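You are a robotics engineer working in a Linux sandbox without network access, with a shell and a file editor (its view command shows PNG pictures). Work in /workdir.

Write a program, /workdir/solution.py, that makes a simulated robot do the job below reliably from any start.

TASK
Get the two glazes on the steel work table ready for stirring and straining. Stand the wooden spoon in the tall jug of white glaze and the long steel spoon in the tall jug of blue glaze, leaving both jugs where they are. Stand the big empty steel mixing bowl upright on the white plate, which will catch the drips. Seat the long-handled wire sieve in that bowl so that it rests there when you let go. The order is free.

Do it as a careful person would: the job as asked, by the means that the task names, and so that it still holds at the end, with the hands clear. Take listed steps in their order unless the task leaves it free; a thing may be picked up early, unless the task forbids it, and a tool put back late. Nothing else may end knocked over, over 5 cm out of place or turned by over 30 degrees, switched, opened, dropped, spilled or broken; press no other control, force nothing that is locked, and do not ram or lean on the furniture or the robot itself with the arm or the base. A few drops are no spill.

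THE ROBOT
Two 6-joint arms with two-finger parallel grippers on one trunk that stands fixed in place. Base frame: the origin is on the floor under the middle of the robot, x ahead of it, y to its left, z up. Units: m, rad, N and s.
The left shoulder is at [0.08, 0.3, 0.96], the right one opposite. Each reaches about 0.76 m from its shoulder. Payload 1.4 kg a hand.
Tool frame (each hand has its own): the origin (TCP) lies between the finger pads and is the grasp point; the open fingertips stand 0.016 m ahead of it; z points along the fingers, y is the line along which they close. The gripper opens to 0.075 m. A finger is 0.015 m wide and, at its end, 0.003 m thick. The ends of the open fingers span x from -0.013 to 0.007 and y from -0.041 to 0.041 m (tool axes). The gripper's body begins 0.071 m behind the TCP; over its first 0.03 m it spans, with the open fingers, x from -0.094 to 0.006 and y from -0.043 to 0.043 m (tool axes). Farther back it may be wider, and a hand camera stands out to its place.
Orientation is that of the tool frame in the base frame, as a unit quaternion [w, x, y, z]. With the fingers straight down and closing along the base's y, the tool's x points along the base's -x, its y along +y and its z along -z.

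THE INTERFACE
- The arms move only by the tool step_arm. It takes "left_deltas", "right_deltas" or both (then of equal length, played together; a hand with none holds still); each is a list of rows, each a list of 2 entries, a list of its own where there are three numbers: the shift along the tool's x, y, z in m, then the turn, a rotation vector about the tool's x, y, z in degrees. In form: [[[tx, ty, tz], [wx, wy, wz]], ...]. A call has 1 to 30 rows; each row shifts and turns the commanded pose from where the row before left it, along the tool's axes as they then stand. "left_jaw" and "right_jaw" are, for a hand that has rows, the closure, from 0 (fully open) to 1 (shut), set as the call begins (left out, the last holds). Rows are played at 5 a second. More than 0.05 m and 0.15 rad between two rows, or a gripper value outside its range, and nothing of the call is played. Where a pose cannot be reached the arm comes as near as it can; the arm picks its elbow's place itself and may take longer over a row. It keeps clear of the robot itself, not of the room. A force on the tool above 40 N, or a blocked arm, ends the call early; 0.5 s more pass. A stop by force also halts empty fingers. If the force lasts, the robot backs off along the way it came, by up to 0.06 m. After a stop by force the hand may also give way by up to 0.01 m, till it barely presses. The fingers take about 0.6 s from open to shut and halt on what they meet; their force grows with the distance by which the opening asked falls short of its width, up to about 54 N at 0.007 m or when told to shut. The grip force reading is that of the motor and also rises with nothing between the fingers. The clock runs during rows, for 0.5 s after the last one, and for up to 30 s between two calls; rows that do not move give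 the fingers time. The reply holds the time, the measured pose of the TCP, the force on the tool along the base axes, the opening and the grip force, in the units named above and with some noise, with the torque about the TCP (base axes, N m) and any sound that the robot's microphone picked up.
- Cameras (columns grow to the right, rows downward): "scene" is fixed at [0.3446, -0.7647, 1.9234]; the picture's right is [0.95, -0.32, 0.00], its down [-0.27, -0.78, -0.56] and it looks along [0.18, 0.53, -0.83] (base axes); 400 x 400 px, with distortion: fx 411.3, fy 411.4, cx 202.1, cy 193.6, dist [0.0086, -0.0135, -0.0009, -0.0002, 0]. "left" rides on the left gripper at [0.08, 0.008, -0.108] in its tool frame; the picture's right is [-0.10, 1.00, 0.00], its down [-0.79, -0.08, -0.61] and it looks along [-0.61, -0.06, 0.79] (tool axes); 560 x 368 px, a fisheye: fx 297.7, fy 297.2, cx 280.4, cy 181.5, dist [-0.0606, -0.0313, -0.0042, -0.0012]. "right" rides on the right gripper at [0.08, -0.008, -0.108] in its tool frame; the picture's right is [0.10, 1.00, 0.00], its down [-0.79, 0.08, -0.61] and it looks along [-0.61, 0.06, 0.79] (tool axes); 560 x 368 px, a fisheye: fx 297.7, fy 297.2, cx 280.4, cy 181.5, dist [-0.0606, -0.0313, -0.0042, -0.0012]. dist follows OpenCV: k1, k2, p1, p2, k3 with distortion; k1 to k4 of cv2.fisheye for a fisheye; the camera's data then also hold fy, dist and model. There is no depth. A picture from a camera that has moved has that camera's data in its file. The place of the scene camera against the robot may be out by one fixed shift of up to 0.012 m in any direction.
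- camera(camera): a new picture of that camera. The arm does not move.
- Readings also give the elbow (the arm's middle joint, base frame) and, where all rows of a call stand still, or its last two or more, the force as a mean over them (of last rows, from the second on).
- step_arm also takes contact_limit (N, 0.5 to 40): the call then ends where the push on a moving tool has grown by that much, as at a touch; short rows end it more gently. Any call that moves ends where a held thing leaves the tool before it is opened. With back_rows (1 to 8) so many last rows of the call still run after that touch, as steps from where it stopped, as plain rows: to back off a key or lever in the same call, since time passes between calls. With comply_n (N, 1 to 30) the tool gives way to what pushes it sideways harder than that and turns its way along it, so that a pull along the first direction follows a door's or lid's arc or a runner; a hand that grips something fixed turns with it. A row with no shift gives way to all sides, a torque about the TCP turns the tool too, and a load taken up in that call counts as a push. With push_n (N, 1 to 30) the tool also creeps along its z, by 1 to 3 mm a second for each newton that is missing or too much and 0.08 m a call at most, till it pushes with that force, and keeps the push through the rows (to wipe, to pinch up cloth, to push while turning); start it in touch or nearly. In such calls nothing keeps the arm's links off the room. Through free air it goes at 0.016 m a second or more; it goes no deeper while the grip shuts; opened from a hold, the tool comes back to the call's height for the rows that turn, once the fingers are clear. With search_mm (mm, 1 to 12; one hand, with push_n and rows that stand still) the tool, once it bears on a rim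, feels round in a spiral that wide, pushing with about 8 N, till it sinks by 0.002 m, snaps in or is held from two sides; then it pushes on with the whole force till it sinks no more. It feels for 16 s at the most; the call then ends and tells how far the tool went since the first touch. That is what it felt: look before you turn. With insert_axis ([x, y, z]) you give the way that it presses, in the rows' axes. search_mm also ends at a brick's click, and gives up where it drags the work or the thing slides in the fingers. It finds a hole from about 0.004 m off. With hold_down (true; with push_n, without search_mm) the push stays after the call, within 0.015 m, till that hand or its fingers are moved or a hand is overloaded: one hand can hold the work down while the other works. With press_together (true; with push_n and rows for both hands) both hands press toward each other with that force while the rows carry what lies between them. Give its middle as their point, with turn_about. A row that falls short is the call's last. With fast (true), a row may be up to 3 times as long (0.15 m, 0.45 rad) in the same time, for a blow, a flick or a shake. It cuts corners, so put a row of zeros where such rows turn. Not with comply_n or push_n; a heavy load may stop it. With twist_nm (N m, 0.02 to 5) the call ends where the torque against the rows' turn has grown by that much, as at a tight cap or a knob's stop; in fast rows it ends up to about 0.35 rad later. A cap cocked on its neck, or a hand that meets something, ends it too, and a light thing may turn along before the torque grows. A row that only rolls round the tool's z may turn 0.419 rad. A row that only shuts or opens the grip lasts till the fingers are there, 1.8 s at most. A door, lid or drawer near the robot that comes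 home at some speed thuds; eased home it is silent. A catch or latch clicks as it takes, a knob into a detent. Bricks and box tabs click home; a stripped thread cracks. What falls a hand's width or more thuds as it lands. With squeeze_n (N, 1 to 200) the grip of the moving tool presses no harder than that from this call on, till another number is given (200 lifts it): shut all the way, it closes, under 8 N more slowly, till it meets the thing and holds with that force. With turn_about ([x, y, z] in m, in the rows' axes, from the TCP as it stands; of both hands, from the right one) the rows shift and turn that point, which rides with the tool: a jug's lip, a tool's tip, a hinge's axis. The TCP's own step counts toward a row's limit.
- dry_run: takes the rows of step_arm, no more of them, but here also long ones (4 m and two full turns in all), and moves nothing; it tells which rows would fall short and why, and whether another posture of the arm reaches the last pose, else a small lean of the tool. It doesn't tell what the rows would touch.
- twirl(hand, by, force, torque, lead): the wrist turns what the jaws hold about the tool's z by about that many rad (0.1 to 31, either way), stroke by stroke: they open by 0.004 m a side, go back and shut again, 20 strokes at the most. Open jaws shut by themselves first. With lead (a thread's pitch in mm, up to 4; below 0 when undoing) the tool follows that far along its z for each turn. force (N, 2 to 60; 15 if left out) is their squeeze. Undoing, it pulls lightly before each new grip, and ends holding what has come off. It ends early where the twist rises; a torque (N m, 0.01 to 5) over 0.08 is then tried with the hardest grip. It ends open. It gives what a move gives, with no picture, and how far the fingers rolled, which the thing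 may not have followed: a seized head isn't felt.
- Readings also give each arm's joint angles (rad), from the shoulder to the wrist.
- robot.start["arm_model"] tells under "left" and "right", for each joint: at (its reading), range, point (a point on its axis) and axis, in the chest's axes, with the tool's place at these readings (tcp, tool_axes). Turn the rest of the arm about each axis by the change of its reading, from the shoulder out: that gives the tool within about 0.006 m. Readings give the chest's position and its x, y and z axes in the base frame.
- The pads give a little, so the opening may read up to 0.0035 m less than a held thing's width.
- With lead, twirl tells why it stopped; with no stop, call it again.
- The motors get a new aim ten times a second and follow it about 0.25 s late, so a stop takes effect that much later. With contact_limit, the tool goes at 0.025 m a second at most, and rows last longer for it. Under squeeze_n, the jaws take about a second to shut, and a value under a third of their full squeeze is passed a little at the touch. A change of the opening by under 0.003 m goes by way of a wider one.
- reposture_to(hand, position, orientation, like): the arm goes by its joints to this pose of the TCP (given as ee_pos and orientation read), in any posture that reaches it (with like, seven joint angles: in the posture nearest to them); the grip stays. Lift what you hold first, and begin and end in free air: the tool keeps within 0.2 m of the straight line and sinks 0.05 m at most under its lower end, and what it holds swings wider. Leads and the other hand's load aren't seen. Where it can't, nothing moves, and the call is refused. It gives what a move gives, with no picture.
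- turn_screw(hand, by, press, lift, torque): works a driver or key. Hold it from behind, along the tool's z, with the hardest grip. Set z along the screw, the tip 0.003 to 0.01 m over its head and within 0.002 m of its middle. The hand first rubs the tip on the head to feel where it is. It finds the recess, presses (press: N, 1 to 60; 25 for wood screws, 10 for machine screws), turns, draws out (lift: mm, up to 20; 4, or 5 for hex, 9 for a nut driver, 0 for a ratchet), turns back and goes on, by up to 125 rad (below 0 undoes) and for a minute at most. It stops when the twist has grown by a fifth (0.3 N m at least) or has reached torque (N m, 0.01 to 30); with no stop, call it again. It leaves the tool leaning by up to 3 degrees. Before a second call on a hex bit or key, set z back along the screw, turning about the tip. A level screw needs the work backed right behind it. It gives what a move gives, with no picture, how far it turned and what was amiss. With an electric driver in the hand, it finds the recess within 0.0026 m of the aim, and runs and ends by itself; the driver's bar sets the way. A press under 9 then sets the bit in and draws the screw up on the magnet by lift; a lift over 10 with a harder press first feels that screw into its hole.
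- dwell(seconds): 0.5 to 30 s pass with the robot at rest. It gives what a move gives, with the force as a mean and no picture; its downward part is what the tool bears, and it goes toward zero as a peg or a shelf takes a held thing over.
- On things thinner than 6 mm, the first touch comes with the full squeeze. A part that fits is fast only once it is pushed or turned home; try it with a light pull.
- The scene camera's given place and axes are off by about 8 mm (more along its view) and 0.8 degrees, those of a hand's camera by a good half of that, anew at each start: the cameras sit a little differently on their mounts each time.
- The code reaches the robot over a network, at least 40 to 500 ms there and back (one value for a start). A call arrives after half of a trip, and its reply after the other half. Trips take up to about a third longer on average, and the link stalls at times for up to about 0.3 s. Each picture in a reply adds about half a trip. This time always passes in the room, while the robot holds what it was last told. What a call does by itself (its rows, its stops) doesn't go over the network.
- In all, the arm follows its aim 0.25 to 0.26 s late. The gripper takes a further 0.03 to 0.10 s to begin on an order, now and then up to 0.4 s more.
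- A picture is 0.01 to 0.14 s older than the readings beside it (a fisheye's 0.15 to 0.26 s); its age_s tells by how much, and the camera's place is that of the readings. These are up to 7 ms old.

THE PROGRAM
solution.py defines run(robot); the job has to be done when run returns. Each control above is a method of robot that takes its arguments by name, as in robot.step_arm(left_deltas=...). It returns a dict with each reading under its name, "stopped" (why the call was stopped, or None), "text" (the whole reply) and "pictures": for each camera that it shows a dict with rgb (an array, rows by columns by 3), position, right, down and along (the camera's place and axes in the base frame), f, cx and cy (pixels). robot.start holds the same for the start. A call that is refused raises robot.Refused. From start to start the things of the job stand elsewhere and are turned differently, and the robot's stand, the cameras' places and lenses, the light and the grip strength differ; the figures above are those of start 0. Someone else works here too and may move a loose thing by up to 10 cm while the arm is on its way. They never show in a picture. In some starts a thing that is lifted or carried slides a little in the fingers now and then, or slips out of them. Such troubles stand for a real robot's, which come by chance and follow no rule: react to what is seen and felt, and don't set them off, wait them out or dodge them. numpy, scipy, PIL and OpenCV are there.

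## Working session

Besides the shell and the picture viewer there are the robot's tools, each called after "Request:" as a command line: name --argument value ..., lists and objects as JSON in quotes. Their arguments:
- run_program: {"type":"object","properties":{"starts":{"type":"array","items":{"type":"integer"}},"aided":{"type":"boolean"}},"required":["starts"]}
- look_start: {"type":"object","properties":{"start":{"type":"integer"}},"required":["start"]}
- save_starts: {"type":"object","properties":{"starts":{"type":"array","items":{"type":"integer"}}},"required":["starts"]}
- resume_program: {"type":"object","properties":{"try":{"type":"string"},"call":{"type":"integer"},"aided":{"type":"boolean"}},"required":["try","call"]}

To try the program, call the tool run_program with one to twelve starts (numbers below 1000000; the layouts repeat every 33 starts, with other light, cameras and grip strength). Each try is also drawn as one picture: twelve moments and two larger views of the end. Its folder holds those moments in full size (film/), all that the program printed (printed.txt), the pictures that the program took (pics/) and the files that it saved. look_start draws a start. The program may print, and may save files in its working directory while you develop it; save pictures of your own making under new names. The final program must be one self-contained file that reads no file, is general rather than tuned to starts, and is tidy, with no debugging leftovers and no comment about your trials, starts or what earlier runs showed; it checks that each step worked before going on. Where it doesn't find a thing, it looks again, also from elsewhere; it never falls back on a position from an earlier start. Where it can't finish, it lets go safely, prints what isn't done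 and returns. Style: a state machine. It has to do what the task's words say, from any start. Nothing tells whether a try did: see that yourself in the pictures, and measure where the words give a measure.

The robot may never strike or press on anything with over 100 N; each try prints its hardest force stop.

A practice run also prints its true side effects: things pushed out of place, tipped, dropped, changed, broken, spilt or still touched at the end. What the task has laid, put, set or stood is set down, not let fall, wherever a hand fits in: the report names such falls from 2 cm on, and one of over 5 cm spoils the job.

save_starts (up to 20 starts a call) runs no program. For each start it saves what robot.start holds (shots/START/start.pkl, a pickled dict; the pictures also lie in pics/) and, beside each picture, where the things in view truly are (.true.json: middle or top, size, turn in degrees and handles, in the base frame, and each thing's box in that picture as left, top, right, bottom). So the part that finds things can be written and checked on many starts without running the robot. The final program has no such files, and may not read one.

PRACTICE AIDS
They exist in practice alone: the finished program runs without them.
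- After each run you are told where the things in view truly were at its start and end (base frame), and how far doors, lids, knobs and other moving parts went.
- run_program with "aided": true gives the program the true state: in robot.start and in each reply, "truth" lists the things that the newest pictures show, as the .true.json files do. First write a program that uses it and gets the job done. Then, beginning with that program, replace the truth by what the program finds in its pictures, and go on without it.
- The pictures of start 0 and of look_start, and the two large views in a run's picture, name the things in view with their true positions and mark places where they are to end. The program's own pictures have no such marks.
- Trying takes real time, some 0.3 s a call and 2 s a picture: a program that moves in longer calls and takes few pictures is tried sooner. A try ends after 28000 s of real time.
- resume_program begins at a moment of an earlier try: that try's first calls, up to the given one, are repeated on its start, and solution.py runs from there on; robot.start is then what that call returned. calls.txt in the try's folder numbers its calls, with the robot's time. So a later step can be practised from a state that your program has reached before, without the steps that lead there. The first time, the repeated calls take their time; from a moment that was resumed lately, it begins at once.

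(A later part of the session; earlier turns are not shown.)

View /workdir/dev/m.png

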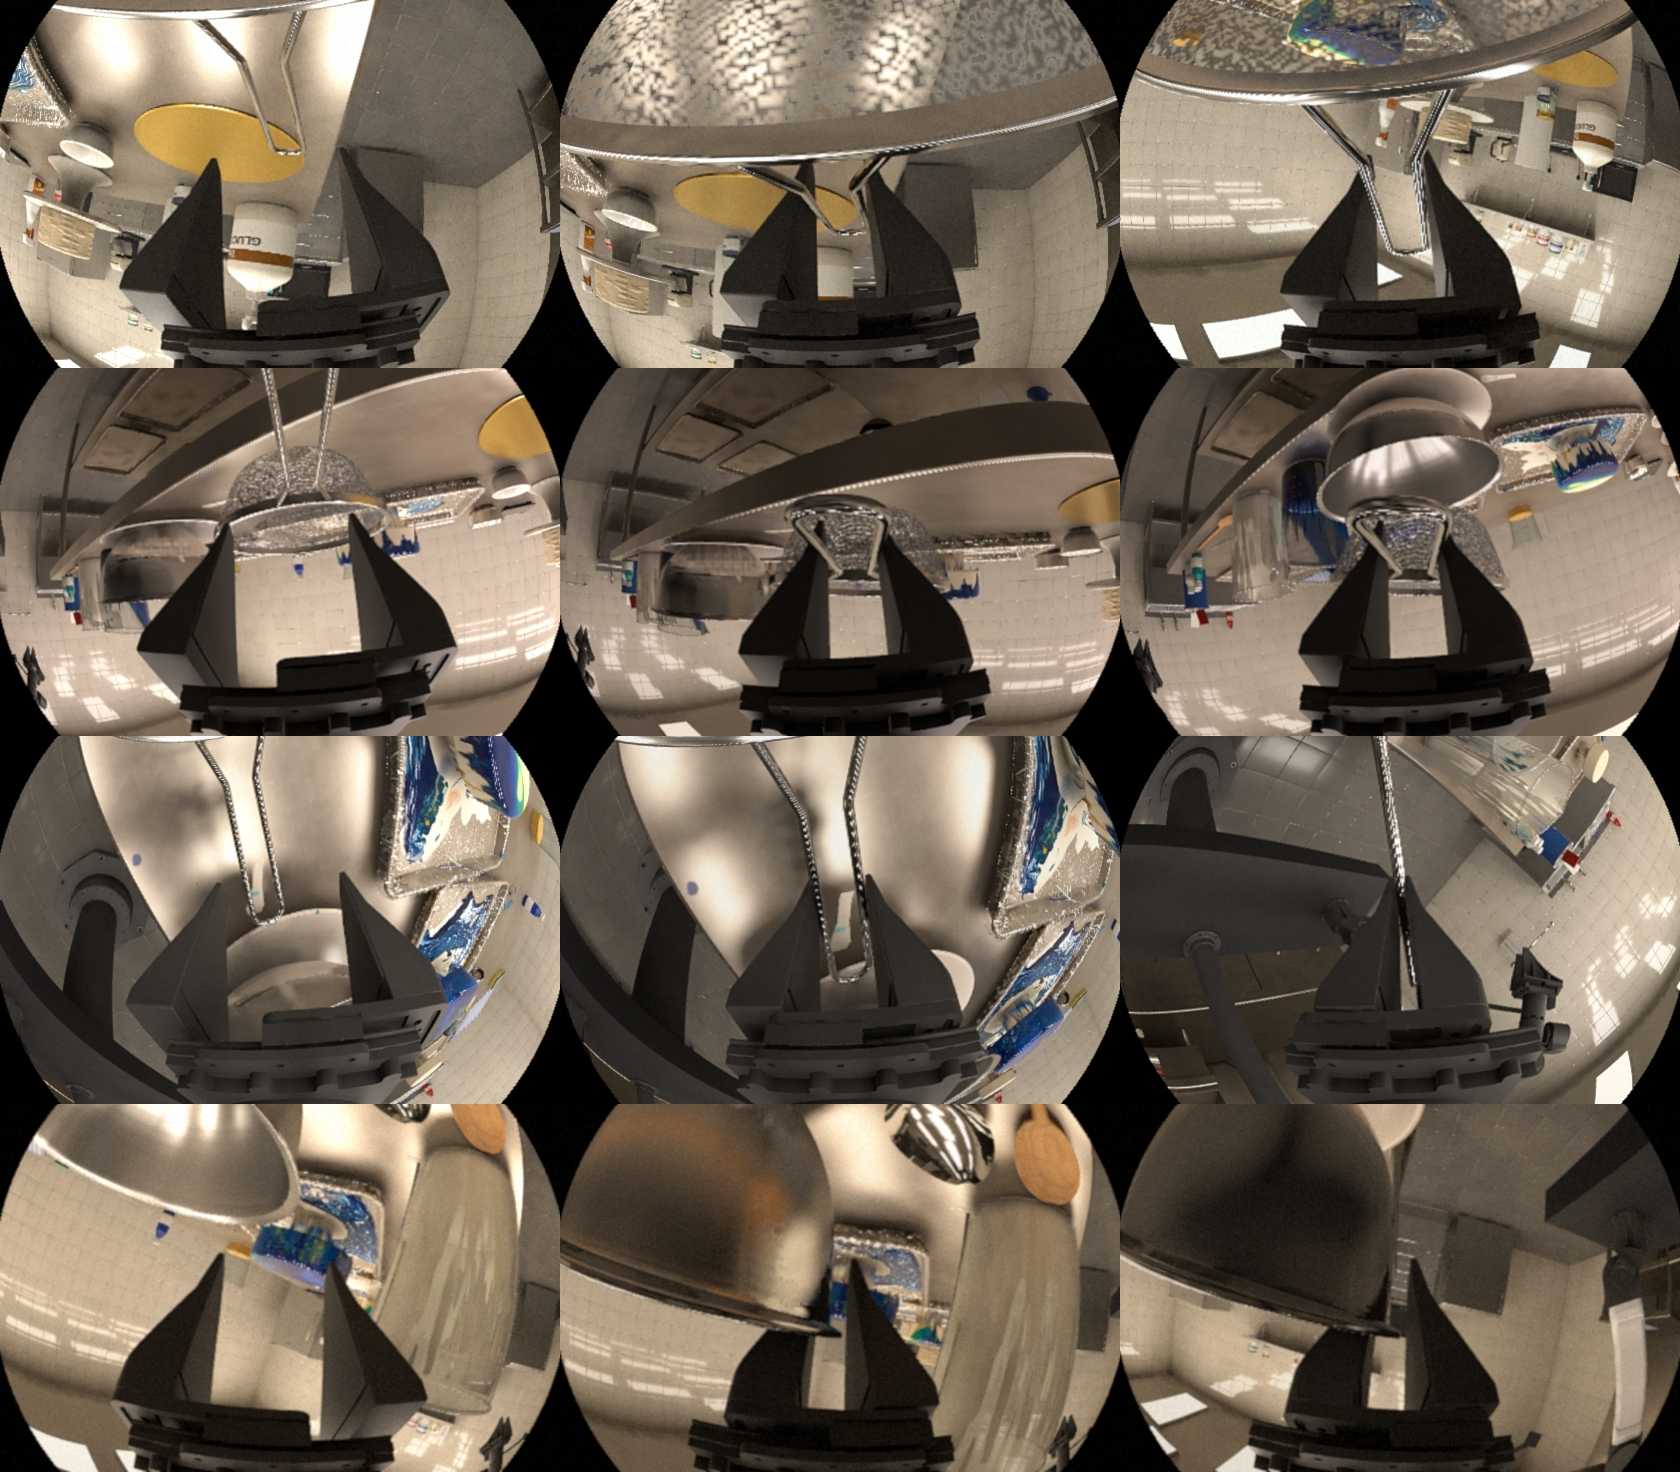

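```bash
cd /workdir/dev; ls -la; cat core.py shapes.py
```

```text
total 17656
drwxr-xr-x 2 agent agent    4096 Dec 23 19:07 .
drwxr-xr-x 7 agent agent    4096 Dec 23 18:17 ..
-rw-r--r-- 1 agent agent     754 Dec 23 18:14 a.py
-rw-r--r-- 1 agent agent    4665 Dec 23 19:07 a1.py
-rw-r--r-- 1 agent agent     756 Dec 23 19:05 aid.py
-rw-r--r-- 1 agent agent    4919 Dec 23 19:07 arm.py
-rw-r--r-- 1 agent agent    1895 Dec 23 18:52 arm0.py
-rw-r--r-- 1 agent agent     397 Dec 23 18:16 b.py
-rw-r--r-- 1 agent agent    3007 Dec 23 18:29 ba.py
-rw-r--r-- 1 agent agent    2439 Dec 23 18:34 ba2.py
-rw-r--r-- 1 agent agent     743 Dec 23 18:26 c.py
-rw-r--r-- 1 agent agent    2057 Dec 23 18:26 cam.py
-rw-r--r-- 1 agent agent     845 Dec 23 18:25 common.py
-rw-r--r-- 1 agent agent    5135 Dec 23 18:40 core.py
-rw-r--r-- 1 agent agent    1322 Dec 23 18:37 d.py
-rw-r--r-- 1 agent agent     254 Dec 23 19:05 dv.py
-rw-r--r-- 1 agent agent     206 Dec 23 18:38 e.py
-rw-r--r-- 1 agent agent    1057 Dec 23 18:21 e1.py
-rw-r--r-- 1 agent agent    1511 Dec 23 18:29 e2.py
-rw-r--r-- 1 agent agent     676 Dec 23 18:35 e3.py
-rw-r--r-- 1 agent agent    1673 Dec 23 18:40 e4.py
-rw-r--r-- 1 agent agent    1583 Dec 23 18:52 e5.py
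-rw-r--r-- 1 agent agent    1763 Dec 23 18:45 f.py
-rw-r--r-- 1 agent agent    1885 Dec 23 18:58 f2.py
-rw-r--r-- 1 agent agent    2880 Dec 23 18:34 free0.pkl
-rw-r--r-- 1 agent agent    2880 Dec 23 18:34 free4.pkl
-rw-r--r-- 1 agent agent  914399 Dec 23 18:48 g.pkl
-rw-r--r-- 1 agent agent    1960 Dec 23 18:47 g.py
-rw-r--r-- 1 agent agent    1390 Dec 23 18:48 g2.py
-rw-r--r-- 1 agent agent    1387 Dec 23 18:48 g3.py
-rw-r--r-- 1 agent agent    1576 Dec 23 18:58 g4.py
-rw-r--r-- 1 agent agent    1274 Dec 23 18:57 h.py
-rw-r--r-- 1 agent agent     302 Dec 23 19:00 i.py
-rw-r--r-- 1 agent agent    1149 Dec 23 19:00 j.py
-rw-r--r-- 1 agent agent    1068 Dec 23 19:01 k.py
-rw-r--r-- 1 agent agent    2831 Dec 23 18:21 kin.py
-rw-r--r-- 1 agent agent     809 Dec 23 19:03 l.py
-rw-r--r-- 1 agent agent    2336 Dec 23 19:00 lib.py
-rw-r--r-- 1 agent agent    2324 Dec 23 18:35 lib0.py
-rw-r--r-- 1 agent agent 3966850 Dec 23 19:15 m.png
-rw-r--r-- 1 agent agent 1200245 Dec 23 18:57 m0.png
-rw-r--r-- 1 agent agent 2551464 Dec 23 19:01 m1.png
-rw-r--r-- 1 agent agent 4575670 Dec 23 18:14 m2.png
-rw-r--r-- 1 agent agent 4647444 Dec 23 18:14 m3.png
-rwxr-xr-x 1 agent agent      54 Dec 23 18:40 mk.sh
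-rw-r--r-- 1 agent agent     331 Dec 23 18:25 mont.py
-rw-r--r-- 1 agent agent     969 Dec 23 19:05 p1.py
-rw-r--r-- 1 agent agent    7310 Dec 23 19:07 plan.py
-rw-r--r-- 1 agent agent    5965 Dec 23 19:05 shapes.py
-rw-r--r-- 1 agent agent     457 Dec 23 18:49 t.py
-rw-r--r-- 1 agent agent    7202 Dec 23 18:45 vis.py
import itertools

import cv2
import numpy as np
from scipy.spatial.transform import Rotation

UP = np.array([0.0, 0.0, 1.0])
TABLE = 0.90
OPEN = 0.075


def rot(vector):
    return Rotation.from_rotvec(vector).as_matrix()


def rotvec(matrix):
    return Rotation.from_matrix(matrix).as_rotvec()


def unit(v):
    return v / (np.linalg.norm(v, axis=-1, keepdims=True) + 1e-12)


def dot(a, b):
    return np.sum(a * b, axis=-1)


def heading(angle):
    angle = np.asarray(angle, float)
    return np.stack([np.cos(angle), np.sin(angle), np.zeros_like(angle)], -1)


def bearing(v):
    return np.arctan2(v[..., 1], v[..., 0])


def pose(position, axes):
    position, axes = np.asarray(position, float), np.asarray(axes, float)
    out = np.zeros(np.broadcast_shapes(position.shape[:-1], axes.shape[:-2]) + (4, 4))
    out[..., :3, :3], out[..., :3, 3], out[..., 3, 3] = axes, position, 1.0
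    return out


def apply(frame, points):
    return points @ np.swapaxes(frame[..., :3, :3], -1, -2) + frame[..., None, :3, 3]


def shifted(frame, by):
    out = np.array(frame)
    out[..., :3, 3] += by
    return out


def blend(a, b, t):
    turn = rotvec(a[:3, :3].T @ b[:3, :3])
    return pose(a[:3, 3] + np.outer(t, b[:3, 3] - a[:3, 3]), a[:3, :3] @ rot(np.outer(t, turn)))


def camera_pose(picture):
    axes = np.column_stack([picture["right"], picture["down"], picture["along"]])
    return pose(picture["position"], rot(rotvec(axes)))


class Kinematics:
    """A posture is (azimuth, lean, bend, wrist, swing, roll), shoulder to hand."""

    def __init__(self, start, hand):
        model, used = start["arm_model"][hand], [0, 1, 3, 4, 5, 6]
        points = np.array(model["point"])[used] + start["chest position"]
        axes = np.array(model["axis"])[used]
        self.home = pose(np.add(model["tcp"], start["chest position"]),
                         rot(rotvec(np.transpose(model["tool_axes"]))))
        along = np.linalg.lstsq(np.column_stack([axes[4], -axes[5]]), points[5] - points[4], rcond=None)[0]
        centre = points[4] + along[0] * axes[4]
        self.base = np.array([points[0, 0], points[0, 1], points[1, 2]])
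        self.links = np.linalg.norm(np.diff([self.base, *points[1:4], centre], axis=0), axis=1)
        self.tool = self.home[:3, :3].T @ (self.home[:3, 3] - centre)
        side = np.sign(axes[0, 2])
        signs = np.array([side, 1, 1, 1, -side, side])
        ends = (np.array(model["range"])[used].T - np.array(model["at"])[used]) * signs
        self.low, self.high = np.sort(ends, axis=0) + self.inverse(self.home)[0]

    @staticmethod
    def tool_axes(azimuth, pitch, swing, roll):
        out, pitch, swing, roll = heading(azimuth), *(np.asarray(a)[..., None] for a in (pitch, swing, roll))
        z = np.cos(swing) * (np.sin(pitch) * out - np.cos(pitch) * UP) + np.sin(swing) * np.cross(UP, out)
        x0 = -np.cos(pitch) * out - np.sin(pitch) * UP
        x = np.cos(roll) * x0 + np.sin(roll) * np.cross(z, x0)
        return np.stack([x, np.cross(z, x), z], -1)

    def joints(self, q):
        """Shoulder, elbow, wrist and the point where the hand swings."""
        out = heading(q[..., 0])[..., None, :]
        angles = np.cumsum(q[..., 1:4], -1)[..., None]
        steps = self.links[1:, None] * (np.sin(angles) * out + np.cos(angles) * UP)
        return self.base + np.cumsum(np.concatenate([self.links[0] * out, steps], -2), -2)

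    def forward(self, q):
        axes = self.tool_axes(q[..., 0], np.pi - q[..., 1:4].sum(-1), q[..., 4], q[..., 5])
        return pose(self.joints(q)[..., 3, :] + axes @ self.tool, axes)

    def inverse(self, frame):
        """The posture for a pose, and the reach that is left over (m)."""
        offset, upper, fore, short = self.links
        centre = frame[..., :3, 3] - frame[..., :3, :3] @ self.tool - self.base
        azimuth = bearing(centre)
        out, x, z = heading(azimuth), frame[..., :3, 0], frame[..., :3, 2]
        pitch = np.arctan2(dot(z, out), -z[..., 2])
        swing = np.arcsin(np.clip(dot(z, np.cross(UP, out)), -1, 1))
        ahead = dot(centre, out) - offset - short * np.sin(pitch)
        above = centre[..., 2] + short * np.cos(pitch)
        span = np.hypot(ahead, above)
        bend = np.arccos(np.clip((span ** 2 - upper ** 2 - fore ** 2) / (2 * upper * fore), -1, 1))
        lean = np.arctan2(ahead, above) - np.arctan2(fore * np.sin(bend), upper + fore * np.cos(bend))
        x0 = -np.cos(pitch)[..., None] * out - np.sin(pitch)[..., None] * UP
        roll = np.arctan2(dot(np.cross(x0, x), z), dot(x0, x))
        q = np.stack([azimuth, lean, bend, np.pi - pitch - lean - bend, swing, roll], -1)
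        return q, upper + fore - span

    def aim(self, azimuth, radius, height, pitch, swing, roll):
        """The pose with the TCP at this place round the base; angles in degrees."""
        azimuth, *angles = np.radians([azimuth, pitch, swing, roll])
        aside = (self.tool_axes(0.0, *angles) @ self.tool)[1]
        place = self.base * [1, 1, 0] + radius * heading(azimuth) + height * UP
        return pose(place, self.tool_axes(azimuth - np.arcsin(aside / radius), *angles))


def box_corners(xs, ys, zs):
    return np.array(list(itertools.product(xs, ys, zs)), float)


def chain(points):
    points = np.asarray(points, float)
    return np.stack([points[:-1], points[1:]], 1)


def ring(radius, height, count=48):
    return chain(radius * heading(np.linspace(0, 2 * np.pi, count + 1)) + height * UP)


def balls_along(a, b, radius, gap=0.02):
    count = int(np.linalg.norm(np.subtract(b, a)) / gap) + 2
    return np.linspace(np.append(a, radius), np.append(b, radius), count)


def signed_corner(a, b):
    return np.hypot(np.maximum(a, 0), np.maximum(b, 0)) + np.minimum(np.maximum(a, b), 0)


class Shape:
    """A round wall (radius, height pairs) and rods (end, end, radius), standing at the origin."""

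    def __init__(self, wall=(), rods=()):
        self.wall, self.rods = np.reshape(wall, (-1, 2)), rods
        rings = [np.insert(ring(r, z, int(r / 0.006) + 1)[:, 0], 3, 0.0, 1) for r, z in wall]
        self.balls = np.vstack(rings + [balls_along(*rod) for rod in rods])
        self.radius = (np.linalg.norm(self.balls[:, :2], axis=1) + self.balls[:, 3]).max()
        self.top = (self.balls[:, 2] + self.balls[:, 3]).max()

    def distance(self, points, hollow):
        out = np.ones(len(points))
        if len(self.wall):
            beside = np.hypot(points[:, 0], points[:, 1]) - np.interp(points[:, 2], *self.wall.T[::-1])
            out = signed_corner(abs(beside) if hollow else beside, points[:, 2] - self.wall[-1, 1])
        for a, b, radius in self.rods:
            way, offset = np.subtract(b, a), points - a
            along = np.clip(offset @ way / (way @ way), 0, 1)
            out = np.minimum(out, np.linalg.norm(offset - along[:, None] * way, axis=1) - radius)
        return out


def spoon_shape(length, width):
    end = length / 2
    head = [((end - 0.06, y, 0.01), (end - 0.025, y, 0.01), 0.01) for y in (0.01 - width / 2, width / 2 - 0.01)]
    return Shape(rods=[((0.006 - end, 0, 0.008), (end - 0.006, 0, 0.008), 0.006)] + head)


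def jug_shape(radius):
    handle = [((-radius - 0.033, 0, 0.05), (-radius - 0.033, 0, 0.175), 0.01),
              ((-radius - 0.033, 0, 0.175), (-radius - 0.005, 0, 0.18), 0.01)]
    return Shape([(radius - 0.01, 0.0), (radius, 0.203)], handle)


BOWL, PLATE, SIEVE = "mixing bowl", "plate", "sieve"
WOODEN, STEEL, WHITE, BLUE = "wooden spoon", "steel spoon", "white jug", "blue jug"
LENGTH = {WOODEN: 0.299, STEEL: 0.268}
SHAPES = {
    BOWL: Shape([(0.058, 0.0), (0.097, 0.04), (0.117, 0.085), (0.127, 0.125)]),
    PLATE: Shape([(0.07, 0.0), (0.128, 0.026)]),
    SIEVE: Shape([(0.035, 0.0), (0.072, 0.035), (0.087, 0.085)],
                 [((0.085, y, 0.072), (0.232, y, 0.056), 0.003) for y in (-0.011, 0.011)]
                 + [((-0.108, -0.012, 0.091), (-0.108, 0.012, 0.091), 0.004)]),
    WOODEN: spoon_shape(LENGTH[WOODEN], 0.048),
    STEEL: spoon_shape(LENGTH[STEEL], 0.057),
    WHITE: jug_shape(0.068),
    BLUE: jug_shape(0.065),
}
BOTTLE = Shape([(0.021, 0.0), (0.021, 0.085), (0.014, 0.1), (0.014, 0.116)])
STANDING_SPOON = Shape([(0.0, 0.19), (0.07, 0.2), (0.105, 0.28)])


def hand_balls(opening):
    """Balls (x, y, z, radius) that make up the hand, in the tool frame."""
    finger = []
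    for z in (0.014, 0.0, -0.015, -0.03, -0.045, -0.06):
        radius = 0.002 + 0.13 * (0.014 - z)
        y, back = opening / 2 + radius, -0.013 - 0.93 * (0.016 - z)
        finger.append(balls_along((0.007 - radius, y, z), (back + radius, y, z), radius, 0.025))
    finger = np.vstack(finger)
    corners = box_corners((-0.089, 0.001), (-0.038, 0.038), (-0.076,))[[0, 1, 3, 2, 0]]
    body = [balls_along(a, b, 0.005, 0.025)[1:] for a, b in chain(corners)]
    rear = np.insert(box_corners((-0.069, -0.019), (-0.02, 0.02), (-0.096,)), 3, 0.025, 1)
    wrist = balls_along((-0.044, 0, -0.13), (-0.044, 0, -0.19), 0.036, 0.04)
    camera = [*balls_along((0.02, 0, -0.12), (0.06, 0, -0.12), 0.008, 0.025), (0.088, 0, -0.12, 0.023)]
    return np.vstack([finger, finger * [1, -1, 1, 1], *body, rear, wrist, camera])


class Room:
    """What is known to stand on the table, and how far points keep clear of it."""

    CLUTTER = 0.15

    def __init__(self):
        self.things, self.bottles, self.standing, self.cleared = {}, [], {}, []

    def place(self, name, frame):
        self.things[name] = frame
        self.cleared.append((frame[:2, 3], SHAPES[name].radius + 0.025))

    def clearance(self, points, radii, skip=(), hollow=()):
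        """Points are (..., n, 3). Things farther than 0.06 m don't count."""
        flat, radii = points.reshape(-1, 3), np.broadcast_to(radii, points.shape[:-1]).ravel()
        out = np.full(len(flat), 0.06)
        solids = [(SHAPES[n], frame, n in hollow) for n, frame in self.things.items() if n not in skip]
        solids += [(STANDING_SPOON, self.things[jug], False) for jug in self.standing.values()]
        solids += [(BOTTLE, frame, False) for frame in self.bottles]
        low = flat[:, 2] - radii - TABLE
        for shape, frame, empty in solids:
            near = np.flatnonzero((low < shape.top + 0.06)
                                  & (abs(flat[:, 1] - frame[1, 3]) < shape.radius + 0.06 + radii)
                                  & (abs(flat[:, 0] - frame[0, 3]) < shape.radius + 0.06 + radii))
            local = (flat[near] - frame[:3, 3]) @ frame[:3, :3]
            out[near] = np.minimum(out[near], shape.distance(local, empty) - radii[near])
        near = np.flatnonzero(low < self.CLUTTER + 0.06)
        back = max([self.things[jug][0, 3] + 0.12 for jug in (WHITE, BLUE) if jug in self.things], default=0.0)
        free = np.max([back - flat[near, 0]] + [radius - np.linalg.norm(flat[near, :2] - centre, axis=1)
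                                                for centre, radius in self.cleared], axis=0)
        out[near] = np.minimum(out[near], signed_corner(free - radii[near] + 0.02, low[near] - self.CLUTTER))
        return out.reshape(points.shape[:-1])
```

```bash
cd /workdir/dev; cat arm.py plan.py aid.py a1.py
```

```text
class Setback(Exception):
    """A step did not go as planned."""


class Arm(Kinematics):
    """One arm. Postures are what the motors read; tool poses are where the hand truly is."""

    def __init__(self, robot, hand):
        super().__init__(robot.start, hand)
        self.robot, self.hand, self.reply = robot, hand, robot.start
        self.command, self.jaw = self.home, OPEN
        self.turn_error, self.place_error = np.zeros(4), np.zeros(3)
        self.mount = np.linalg.inv(self.home) @ camera_pose(robot.start["pictures"][hand])
        self.load = np.zeros((0, 4))

    def reading(self, name):
        return self.reply[f"{self.hand}_{name}"]

    def measured(self):
        return pose(self.reading("ee_pos"), Rotation.from_quat(np.roll(self.reading("orientation"), -1)).as_matrix())

    def posture(self):
        return self.inverse(self.measured())[0]

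    def tool_at(self, q):
        out, frame = heading(q[..., 0]), self.forward(q)
        lever = dot(frame[..., :3, 3] - 0.17 * frame[..., :3, 2] - self.joints(q)[..., 2, :], out)
        azimuth, pitch, swing, roll = self.turn_error
        axes = self.tool_axes(q[..., 0] + azimuth, np.pi - q[..., 1:4].sum(-1) + pitch - 0.12 * lever,
                              q[..., 4] + swing, q[..., 5] + roll)
        ahead, aside, above = self.place_error
        return pose(frame[..., :3, 3] + ahead * out + aside * np.cross(UP, out) + above * UP, axes)

    def solve(self, frames):
        """Postures that bring the hand to these poses, and their room to the joints' ends (rad)."""
        q, slack = self.inverse(frames)
        for _ in range(2):
            read, true = self.forward(q), self.tool_at(q)
            axes = read[..., :3, :3] @ np.swapaxes(true[..., :3, :3], -1, -2) @ frames[..., :3, :3]
            q, slack = self.inverse(pose(frames[..., :3, 3] + read[..., :3, 3] - true[..., :3, 3], axes))
        return q, np.where(slack > 0, self.leeway(q), slack - 1)

    def leeway(self, q):
        return np.minimum(np.minimum(q - self.low, self.high - q).min(-1), (q[..., 2] - 0.2) / 2)

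    def raised(self, q, height):
        """The posture after the shoulder alone has lifted the hand by about this much."""
        radius = np.linalg.norm((self.forward(q)[..., :3, 3] - self.base)[..., :2], axis=-1) - self.links[0]
        return q - (height / radius)[..., None] * np.eye(6)[1]

    def balls(self, q, opening, load=None):
        """Centres and radii of the balls that make up hand, load and forearm."""
        local = np.vstack([hand_balls(opening), self.load if load is None else load])
        joints = self.joints(q)
        forearm = joints[..., 1:2, :] + np.linspace(0.4, 1, 4)[:, None] * (joints[..., 2:3, :] - joints[..., 1:2, :])
        return np.concatenate([apply(self.tool_at(q), local[:, :3]), forearm], -2), np.r_[local[:, 3], [0.04] * 4]

    def follow(self, postures, step=0.04, opening=None, rest=1, **options):
        """Moves through the postures, at most step metres a row. Returns why it stopped early, if it did."""
        corners = np.array([self.inverse(self.command)[0], *postures])
        fine = np.vstack([corners[:1]] + [np.linspace(a, b, 13)[1:] for a, b in chain(corners)])
        frames = self.forward(fine)
        moves = np.linalg.inv(frames[:-1]) @ frames[1:]
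        effort = np.cumsum([0, *np.maximum(np.linalg.norm(moves[:, :3, 3], axis=1) / step,
                                           np.linalg.norm(rotvec(moves[:, :3, :3]), axis=1) / (3.2 * step))])
        pace = np.ones(int(effort[-1]) + 2)
        pace[[0, -1]] = 0.5
        marks = np.cumsum(pace) / pace.sum() * effort[-1]
        frames = self.forward(np.column_stack([np.interp(marks, effort, joint) for joint in fine.T]))
        frames = np.array([self.command, *frames] + [frames[-1]] * rest)
        moves = np.linalg.inv(frames[:-1]) @ frames[1:]
        rows = np.stack([moves[:, :3, 3], np.degrees(rotvec(moves[:, :3, :3]))], 1).round(6).tolist()
        if opening is not None:
            self.jaw = opening
            options[f"{self.hand}_jaw"] = 1 - opening / OPEN
        for first in range(0, len(rows), 30):
            self.reply = self.robot.step_arm(**{f"{self.hand}_deltas": rows[first:first + 30]}, **options)
            short = next((key for key in self.reply if "out of reach" in key), None)
            if self.reply["stopped"] or short:
                self.command = self.measured()
                return self.reply["stopped"] or short
        self.command = frames[-1]
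        return None

    def trimmed(self, q):
        """What to command so that the joints, trailing as they do now, come to rest at q."""
        lag = np.clip(self.inverse(self.command)[0] - self.posture(), -0.04, 0.04)
        return np.clip(q + lag, self.low + 0.01, self.high - 0.01)

    def grip(self, opening):
        return self.follow([self.inverse(self.command)[0]], opening=opening, rest=3)


def maximise(score, start, spread, rounds=8, count=120):
    """Cross-entropy search; score takes many parameter rows at once."""
    random = np.random.default_rng(0)
    mean, cover = np.array(start, float), np.diag(np.square(spread))
    for _ in range(rounds):
        rows = np.vstack([mean, random.multivariate_normal(mean, cover, count)])
        best = rows[np.argsort(-score(rows))[:count // 6]]
        cover = 0.75 * (best - mean).T @ (best - mean) / len(best) + 0.15 * cover
        mean = best.mean(0)
    return mean


def grid(*values):
    return [a.ravel() for a in np.meshgrid(*values, indexing="ij")]


def turned(axis, degrees):
    return pose(np.zeros(3), rot(np.radians(degrees)[..., None] * np.eye(3)[axis]))


def moved(x, y, z):
    return pose(np.stack(np.broadcast_arrays(x, y, z), -1), np.eye(3))


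def handle_grasps(places, heights, leans, tilts, backwards):
    """Pinches from above on a handle along x. The hand leans toward +x; its camera looks from +x unless backwards."""
    return moved(places, 0, heights) @ turned(0, tilts) @ turned(1, leans) @ turned(2, 180 * backwards) @ turned(0, 180.0)


class Handling:
    """The ways to hold a thing and to set it down, each with its cost."""

    def __init__(self, grasps, grasp_costs, goals, goal_costs, opening, lift, drop, target):
        self.grasps, self.grasp_costs, self.goals, self.goal_costs = grasps, grasp_costs, goals, goal_costs
        self.opening, self.lift, self.drop, self.target = opening, lift, drop, target


def bowl_handling(room):
    around, slant, side = grid(np.arange(0, 360, 10.0), np.arange(-15, 61, 7.5), (-90.0, 90.0))
    grasps = (turned(2, around) @ moved(0.1245, 0, 0.125) @ turned(1, 12.0) @ moved(0, 0, -0.017)
              @ turned(2, side) @ turned(1, slant) @ turned(0, 180.0))
    goals = room.things[PLATE] @ moved(0, 0, 0.005) @ turned(2, np.arange(0, 360, 5.0))
    return Handling(grasps, (slant / 60) ** 2, goals, np.zeros(len(goals)), 0.05, 0.07, 0.06, PLATE)


def spoon_grasps(name, places, leans, backwards):
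    place, lean, tilt, backwards = grid(places, leans, np.arange(-15, 16, 5.0), backwards)
    grasps = handle_grasps(LENGTH[name] / 2 - place, 0.0, lean, tilt, backwards)
    tips = apply(grasps, box_corners((-0.013, 0.007), (-0.02, 0.02), (0.016,)))
    grasps[:, 2, 3] += 0.0015 - tips[..., 2].min(1)
    return grasps, (lean / 40) ** 2 + (tilt / 12) ** 2, place


def spoon_handling(room, name, jug):
    grasps, costs, _ = spoon_grasps(name, np.arange(0.2, LENGTH[name] - 0.02, 0.01), np.arange(-10, 31, 5.0), (0,))
    around, lean, out = grid(np.arange(0, 360, 10.0), np.arange(-5, 21, 5.0), (-0.015, 0.0, 0.015))
    goals = (room.things[jug] @ turned(2, around) @ moved(out, 0, 0.009) @ turned(1, 90 + lean)
             @ moved(-LENGTH[name] / 2, 0, -0.008))
    return Handling(grasps, costs, goals, ((lean - 12) / 20) ** 2, 0.036, 0.06, 0.235, jug)


def sieve_handling(room):
    place, lean, tilt, backwards = grid((0.165, 0.185), np.arange(-40, 41, 10.0), np.arange(-15, 16, 7.5), (0, 1))
    grasps = handle_grasps(place, 0.079 - 0.1 * place, lean + 6, tilt, backwards)
    goals = (room.things[BOWL] @ turned(2, np.arange(0, 360, 10.0)) @ moved(0.045, 0, 0.017) @ turned(1, -23.0))
    costs = (lean / 40) ** 2 + (tilt / 12) ** 2 + 10 * (place - 0.165)
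    return Handling(grasps, costs, goals, np.zeros(len(goals)), 0.06, 0.06, 0.13, BOWL)


def cramp(leeway):
    return np.where(leeway > 0.045, (np.maximum(0.25 - leeway, 0) / 0.17) ** 2, np.inf)


def crowding(gap):
    return np.where(gap > 0.002, (np.maximum(0.025 - gap, 0) / 0.012) ** 2, np.inf)


def held_balls(name, grasp):
    balls = SHAPES[name].balls
    return np.column_stack([apply(np.linalg.inv(grasp), balls[:, :3]), balls[:, 3]])


def arc(arm, q, height):
    return np.linspace(q, arm.raised(q, height), int(height / 0.025) + 2)


def best_placing(arm, room, name, way, grasp, bound=np.inf):
    """The cheapest way to set the thing down from this grasp: (cost, posture, goal)."""
    postures, leeway = arm.solve(way.goals @ grasp)
    costs, load = way.goal_costs + cramp(leeway), held_balls(name, grasp)
    best = (np.inf, None, None)
    for i in np.argsort(costs)[:40]:
        if costs[i] >= min(bound, best[0]):
            break
        points, radii = arm.balls(arc(arm, postures[i], way.drop), way.opening, load)
        gaps = room.clearance(points, radii, skip=(name,), hollow=(way.target,))
        if name not in LENGTH:
            mine = slice(-4 - len(load), -4)
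            gaps[:, mine] = room.clearance(points[:, mine], radii[mine], skip=(name, way.target, PLATE))
        cost = costs[i] + crowding(gaps.min())
        if cost < best[0]:
            best = (cost, postures[i], way.goals[i])
    return best


def best_grasp(arm, room, name, way):
    """The cheapest grasp from which the thing can also be set down: (cost, grasp)."""
    postures, leeway = arm.solve(room.things[name] @ way.grasps)
    usable = np.flatnonzero(leeway > 0.045)
    costs = way.grasp_costs[usable] + cramp(leeway[usable])
    points, radii = arm.balls(np.linspace(postures[usable], arm.raised(postures[usable], way.lift), 3), way.opening)
    gaps = room.clearance(points, radii, skip=(name,))
    body = points[0, :, :, 2] - radii - TABLE + np.where(radii < 0.005, 1, 0)
    costs = costs + crowding(np.minimum(gaps.min((0, 2)), body.min(1) + 0.01))
    ahead = (way.goal_costs + cramp(arm.solve(way.goals @ way.grasps[usable, None])[1])).min(1)
    best = (np.inf, None)
    for i in np.argsort(costs + ahead)[:60]:
        if costs[i] + ahead[i] >= best[0] - 0.1:
            break
        cost = costs[i] + best_placing(arm, room, name, way, way.grasps[usable[i]], best[0] - costs[i])[0]
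        if cost < best[0]:
            best = (cost, way.grasps[usable[i]])
    return best


def route(arm, room, goal, skip=(), level=None):
    """Postures from the present one to the goal, round what is in the way. level: a tool direction to keep upright."""
    t = np.linspace(0, 1, 25)[:, None]
    line = arm.posture() * (1 - t) + goal * t
    bumps = np.hstack([np.sin(np.pi * t) ** 0.7, np.sin(2 * np.pi * t)])

    def paths(rows):
        return line + bumps @ rows.reshape(-1, 2, 6)

    def gaps(q):
        points, radii = arm.balls(q, arm.jaw)
        return np.minimum(room.clearance(points, radii, skip), points[..., 2] - radii - TABLE).min(-1)

    def score(rows):
        q = paths(rows)
        cost = (np.maximum(0.04 - gaps(q), 0) ** 2).sum(1) * 3000 + (np.maximum(0.07 - arm.leeway(q), 0) ** 2).sum(1) * 3000
        if level is not None:
            cost += 10 * np.maximum(0.9 - (arm.tool_at(q)[..., :3, :3] @ level)[..., 2], 0).mean(1)
        return -cost - 8 * (np.diff(q, axis=1) ** 2 * [3, 3, 2, 1, 1, 0.5]).sum((1, 2))

    def safe(q):
        ends = gaps(q[[0, -1]]).min()
        return gaps(q).min() > min(0.02, ends - 0.006) and arm.leeway(q[1:]).min() > min(0.02, arm.leeway(q[0]))

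    if gaps(line).min() >= min(0.04, gaps(line[[0, -1]]).min()):
        return line[1:]
    for lift, rounds in ((0.3, 8), (0.7, 16)):
        best = paths(maximise(score, -lift * np.eye(12)[1], [0.2, 0.25, 0.25, 0.3, 0.2, 0.2] + [0.15] * 6, rounds, 72))[0]
        if safe(best):
            return best[1:]
    raise Setback("no free way for the arm")
NAMES={'steel mixing bowl':(BOWL,0),'white plate':(PLATE,0),'sieve':(SIEVE,-0.061),'wooden spoon':(WOODEN,0),'serving spoon':(STEEL,0),'white glaze jug':(WHITE,0.0185),'blue glaze jug':(BLUE,0.0185)}
def truth_frame(t):
    n,off=NAMES[t['name']]
    z=t['foot_top_z'][0] if n==BOWL and t['tilt']<10 else TABLE
    return pose([*t['centre'][:2],z],rot([0,0,np.radians(t['yaw'])]))@moved(off,0,0)
def truth_room(tr,room=None):
    room=room or Room()
    for k,t in tr.items():
        if k in NAMES: room.place(NAMES[k][0],truth_frame(t))
    if not room.bottles and 'teal gel colour' in tr:
        c=np.array(tr['teal gel colour']['centre'])
        room.bottles=[moved(c[0]+dx,c[1]+dy,TABLE) for dx,dy in ((0,0),(.012,-.052),(0,-.104))]
    return room
import time
def truth(r):
    t=r['truth']
    if isinstance(t,dict): t=t.get('things',t)
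    return {a['name']:a for a in t}
INV={v[0]:k for k,v in NAMES.items()}
def say(arm,tag,stop=None):
    q=arm.inverse(arm.command)[0]
    print('  ',tag,'t',arm.reply['time_s'],'pos',arm.reading('ee_pos'),'lag',((arm.measured()-arm.command)[:3,3]*1000).round(),'F',arm.reading('ft_force'),'M',arm.reading('moment'),'open',arm.reading('opening'),'grip',arm.reading('grasp_force'),'STOP '+str(stop) if stop else '',[ (k,v) for k,v in arm.reply.items() if 'sound' in k or 'heard' in k])
def run(robot):
    np.set_printoptions(precision=3,suppress=True,linewidth=200)
    R,L=Arm(robot,'right'),Arm(robot,'left'); room=truth_room(truth(robot.start))
    def look(name=None,cam='scene'):
        tr=truth(robot.camera(camera=cam))
        for k,t in tr.items():
            if k in NAMES and NAMES[k][0]!=name and NAMES[k][0] not in room.standing:
                n=NAMES[k][0]; F=truth_frame(t)
                if n in room.things and np.linalg.norm((F-room.things[n])[:3,3])>0.004: print('   MOVED',n,room.things[n][:3,3],F[:3,3],t['yaw'],t['tilt'])
                room.place(n,F)
        return tr
    def park(arm): 
        return arm.solve(arm.aim(45 if arm is L else -45,0.26,1.2,50,0,0))[0]
    for arm in (L,R):
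        q=arm.solve(shifted(arm.home,UP*max(0,1.0-arm.home[2,3])))[0]
        arm.follow([q,arm.raised(q,0.1),park(arm)],opening=0.05)
    look()
    for name,arm,mk in ((BOWL,R,lambda:bowl_handling(room)),(STEEL,R,lambda:spoon_handling(room,STEEL,BLUE)),(WOODEN,R,lambda:spoon_handling(room,WOODEN,WHITE)),(SIEVE,L,lambda:sieve_handling(room))):
      if arm is L: R.follow(route(R,room,park(R)))
      for attempt in range(3):
        print(name,attempt)
        for _ in range(3):
            way=mk(); c,g=best_grasp(arm,room,name,way)
            if g is None: break
            was=room.things[name]; q=arm.solve(was@g)[0]
            stop=arm.follow(route(arm,room,arm.raised(q,way.lift)),opening=way.opening); say(arm,'hover',stop)
            look(cam=arm.hand)
            if np.abs(room.things[name]-was).max()<0.004: break
        if g is None: print('no grasp'); break
        print('   grasp %.2f'%c,g[:3,3],g[:3,2],np.degrees(q).round())
        stop=arm.follow([arm.raised(q,0.015)],0.015,rest=0); say(arm,'near',stop)
        if name in LENGTH:
            stop=arm.follow([arm.trimmed(arm.raised(q,-0.012))],0.004,contact_limit=8); say(arm,'touch',stop and 1)
            arm.follow([arm.raised(arm.posture(),0.001)],rest=0)
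        else:
            stop=arm.follow([arm.trimmed(q)],0.008); say(arm,'at',stop)
        print('   off',((arm.tool_at(arm.posture())-was@g)[:3,3]*1000).round(1))
        arm.grip(0.0); say(arm,'shut'); t=look(name,arm.hand).get(INV[name]); print('  ',t)
        arm.load=held_balls(name,g)
        def inhand(tag):
            t=look(name).get(INV[name])
            if t:
                T=arm.tool_at(arm.posture()); F=T@np.linalg.inv(g)
                exp=F[:3,:3]@np.array([-NAMES[INV[name]][1],0,SHAPES[name].top/2])+F[:3,3]
                print('   inhand',tag,((t['centre']-exp)@T[:3,:3]*1000).round(),'tilt',t['tilt'],'exp %.0f'%np.degrees(np.arccos(F[2,2])),t['centre'])
        stop=arm.follow([arm.raised(q,way.lift)],0.012); say(arm,'lift',stop); inhand('lift')
        if not stop:
            c,q2,goal=best_placing(arm,room,name,mk(),g)
            t0=time.time(); path=route(arm,room,arm.raised(q2,way.drop+0.01),skip=(name,),level=None if name in LENGTH else g[2,:3]); print('   route %.1f'%(time.time()-t0))
            stop=arm.follow(path,0.03); say(arm,'over',stop); inhand('over'); robot.camera(camera=arm.hand)
        if not stop:
            c,q3,goal=best_placing(arm,room,name,mk(),g)
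            if np.abs(q3-q2).max()>0.01: q2=q3; arm.follow(route(arm,room,arm.raised(q2,way.drop+0.01),skip=(name,)),0.03)
            stop=arm.follow([arm.raised(q2,0.035)],0.02,rest=0); say(arm,'low',stop)
        if not stop:
            stop=arm.follow([arm.trimmed(arm.raised(q2,-0.02))],0.004,contact_limit=6); say(arm,'down',stop and stop[:70])
            print('   off',((arm.tool_at(arm.posture())-goal@g)[:3,3]*1000).round(1)); inhand('down')
            stop=None
        arm.load=np.zeros((0,4))
        arm.grip(way.opening); say(arm,'open')
        if not stop and name in LENGTH: room.standing[name]=way.target; del room.things[name]
        s2=arm.follow([arm.raised(arm.posture(),0.14 if name in LENGTH and not stop else 0.08)],0.015); say(arm,'away',s2)
        print('  ',look().get(INV[name]))
        if not stop: break
    L.follow(route(L,room,park(L))); print(look())
```

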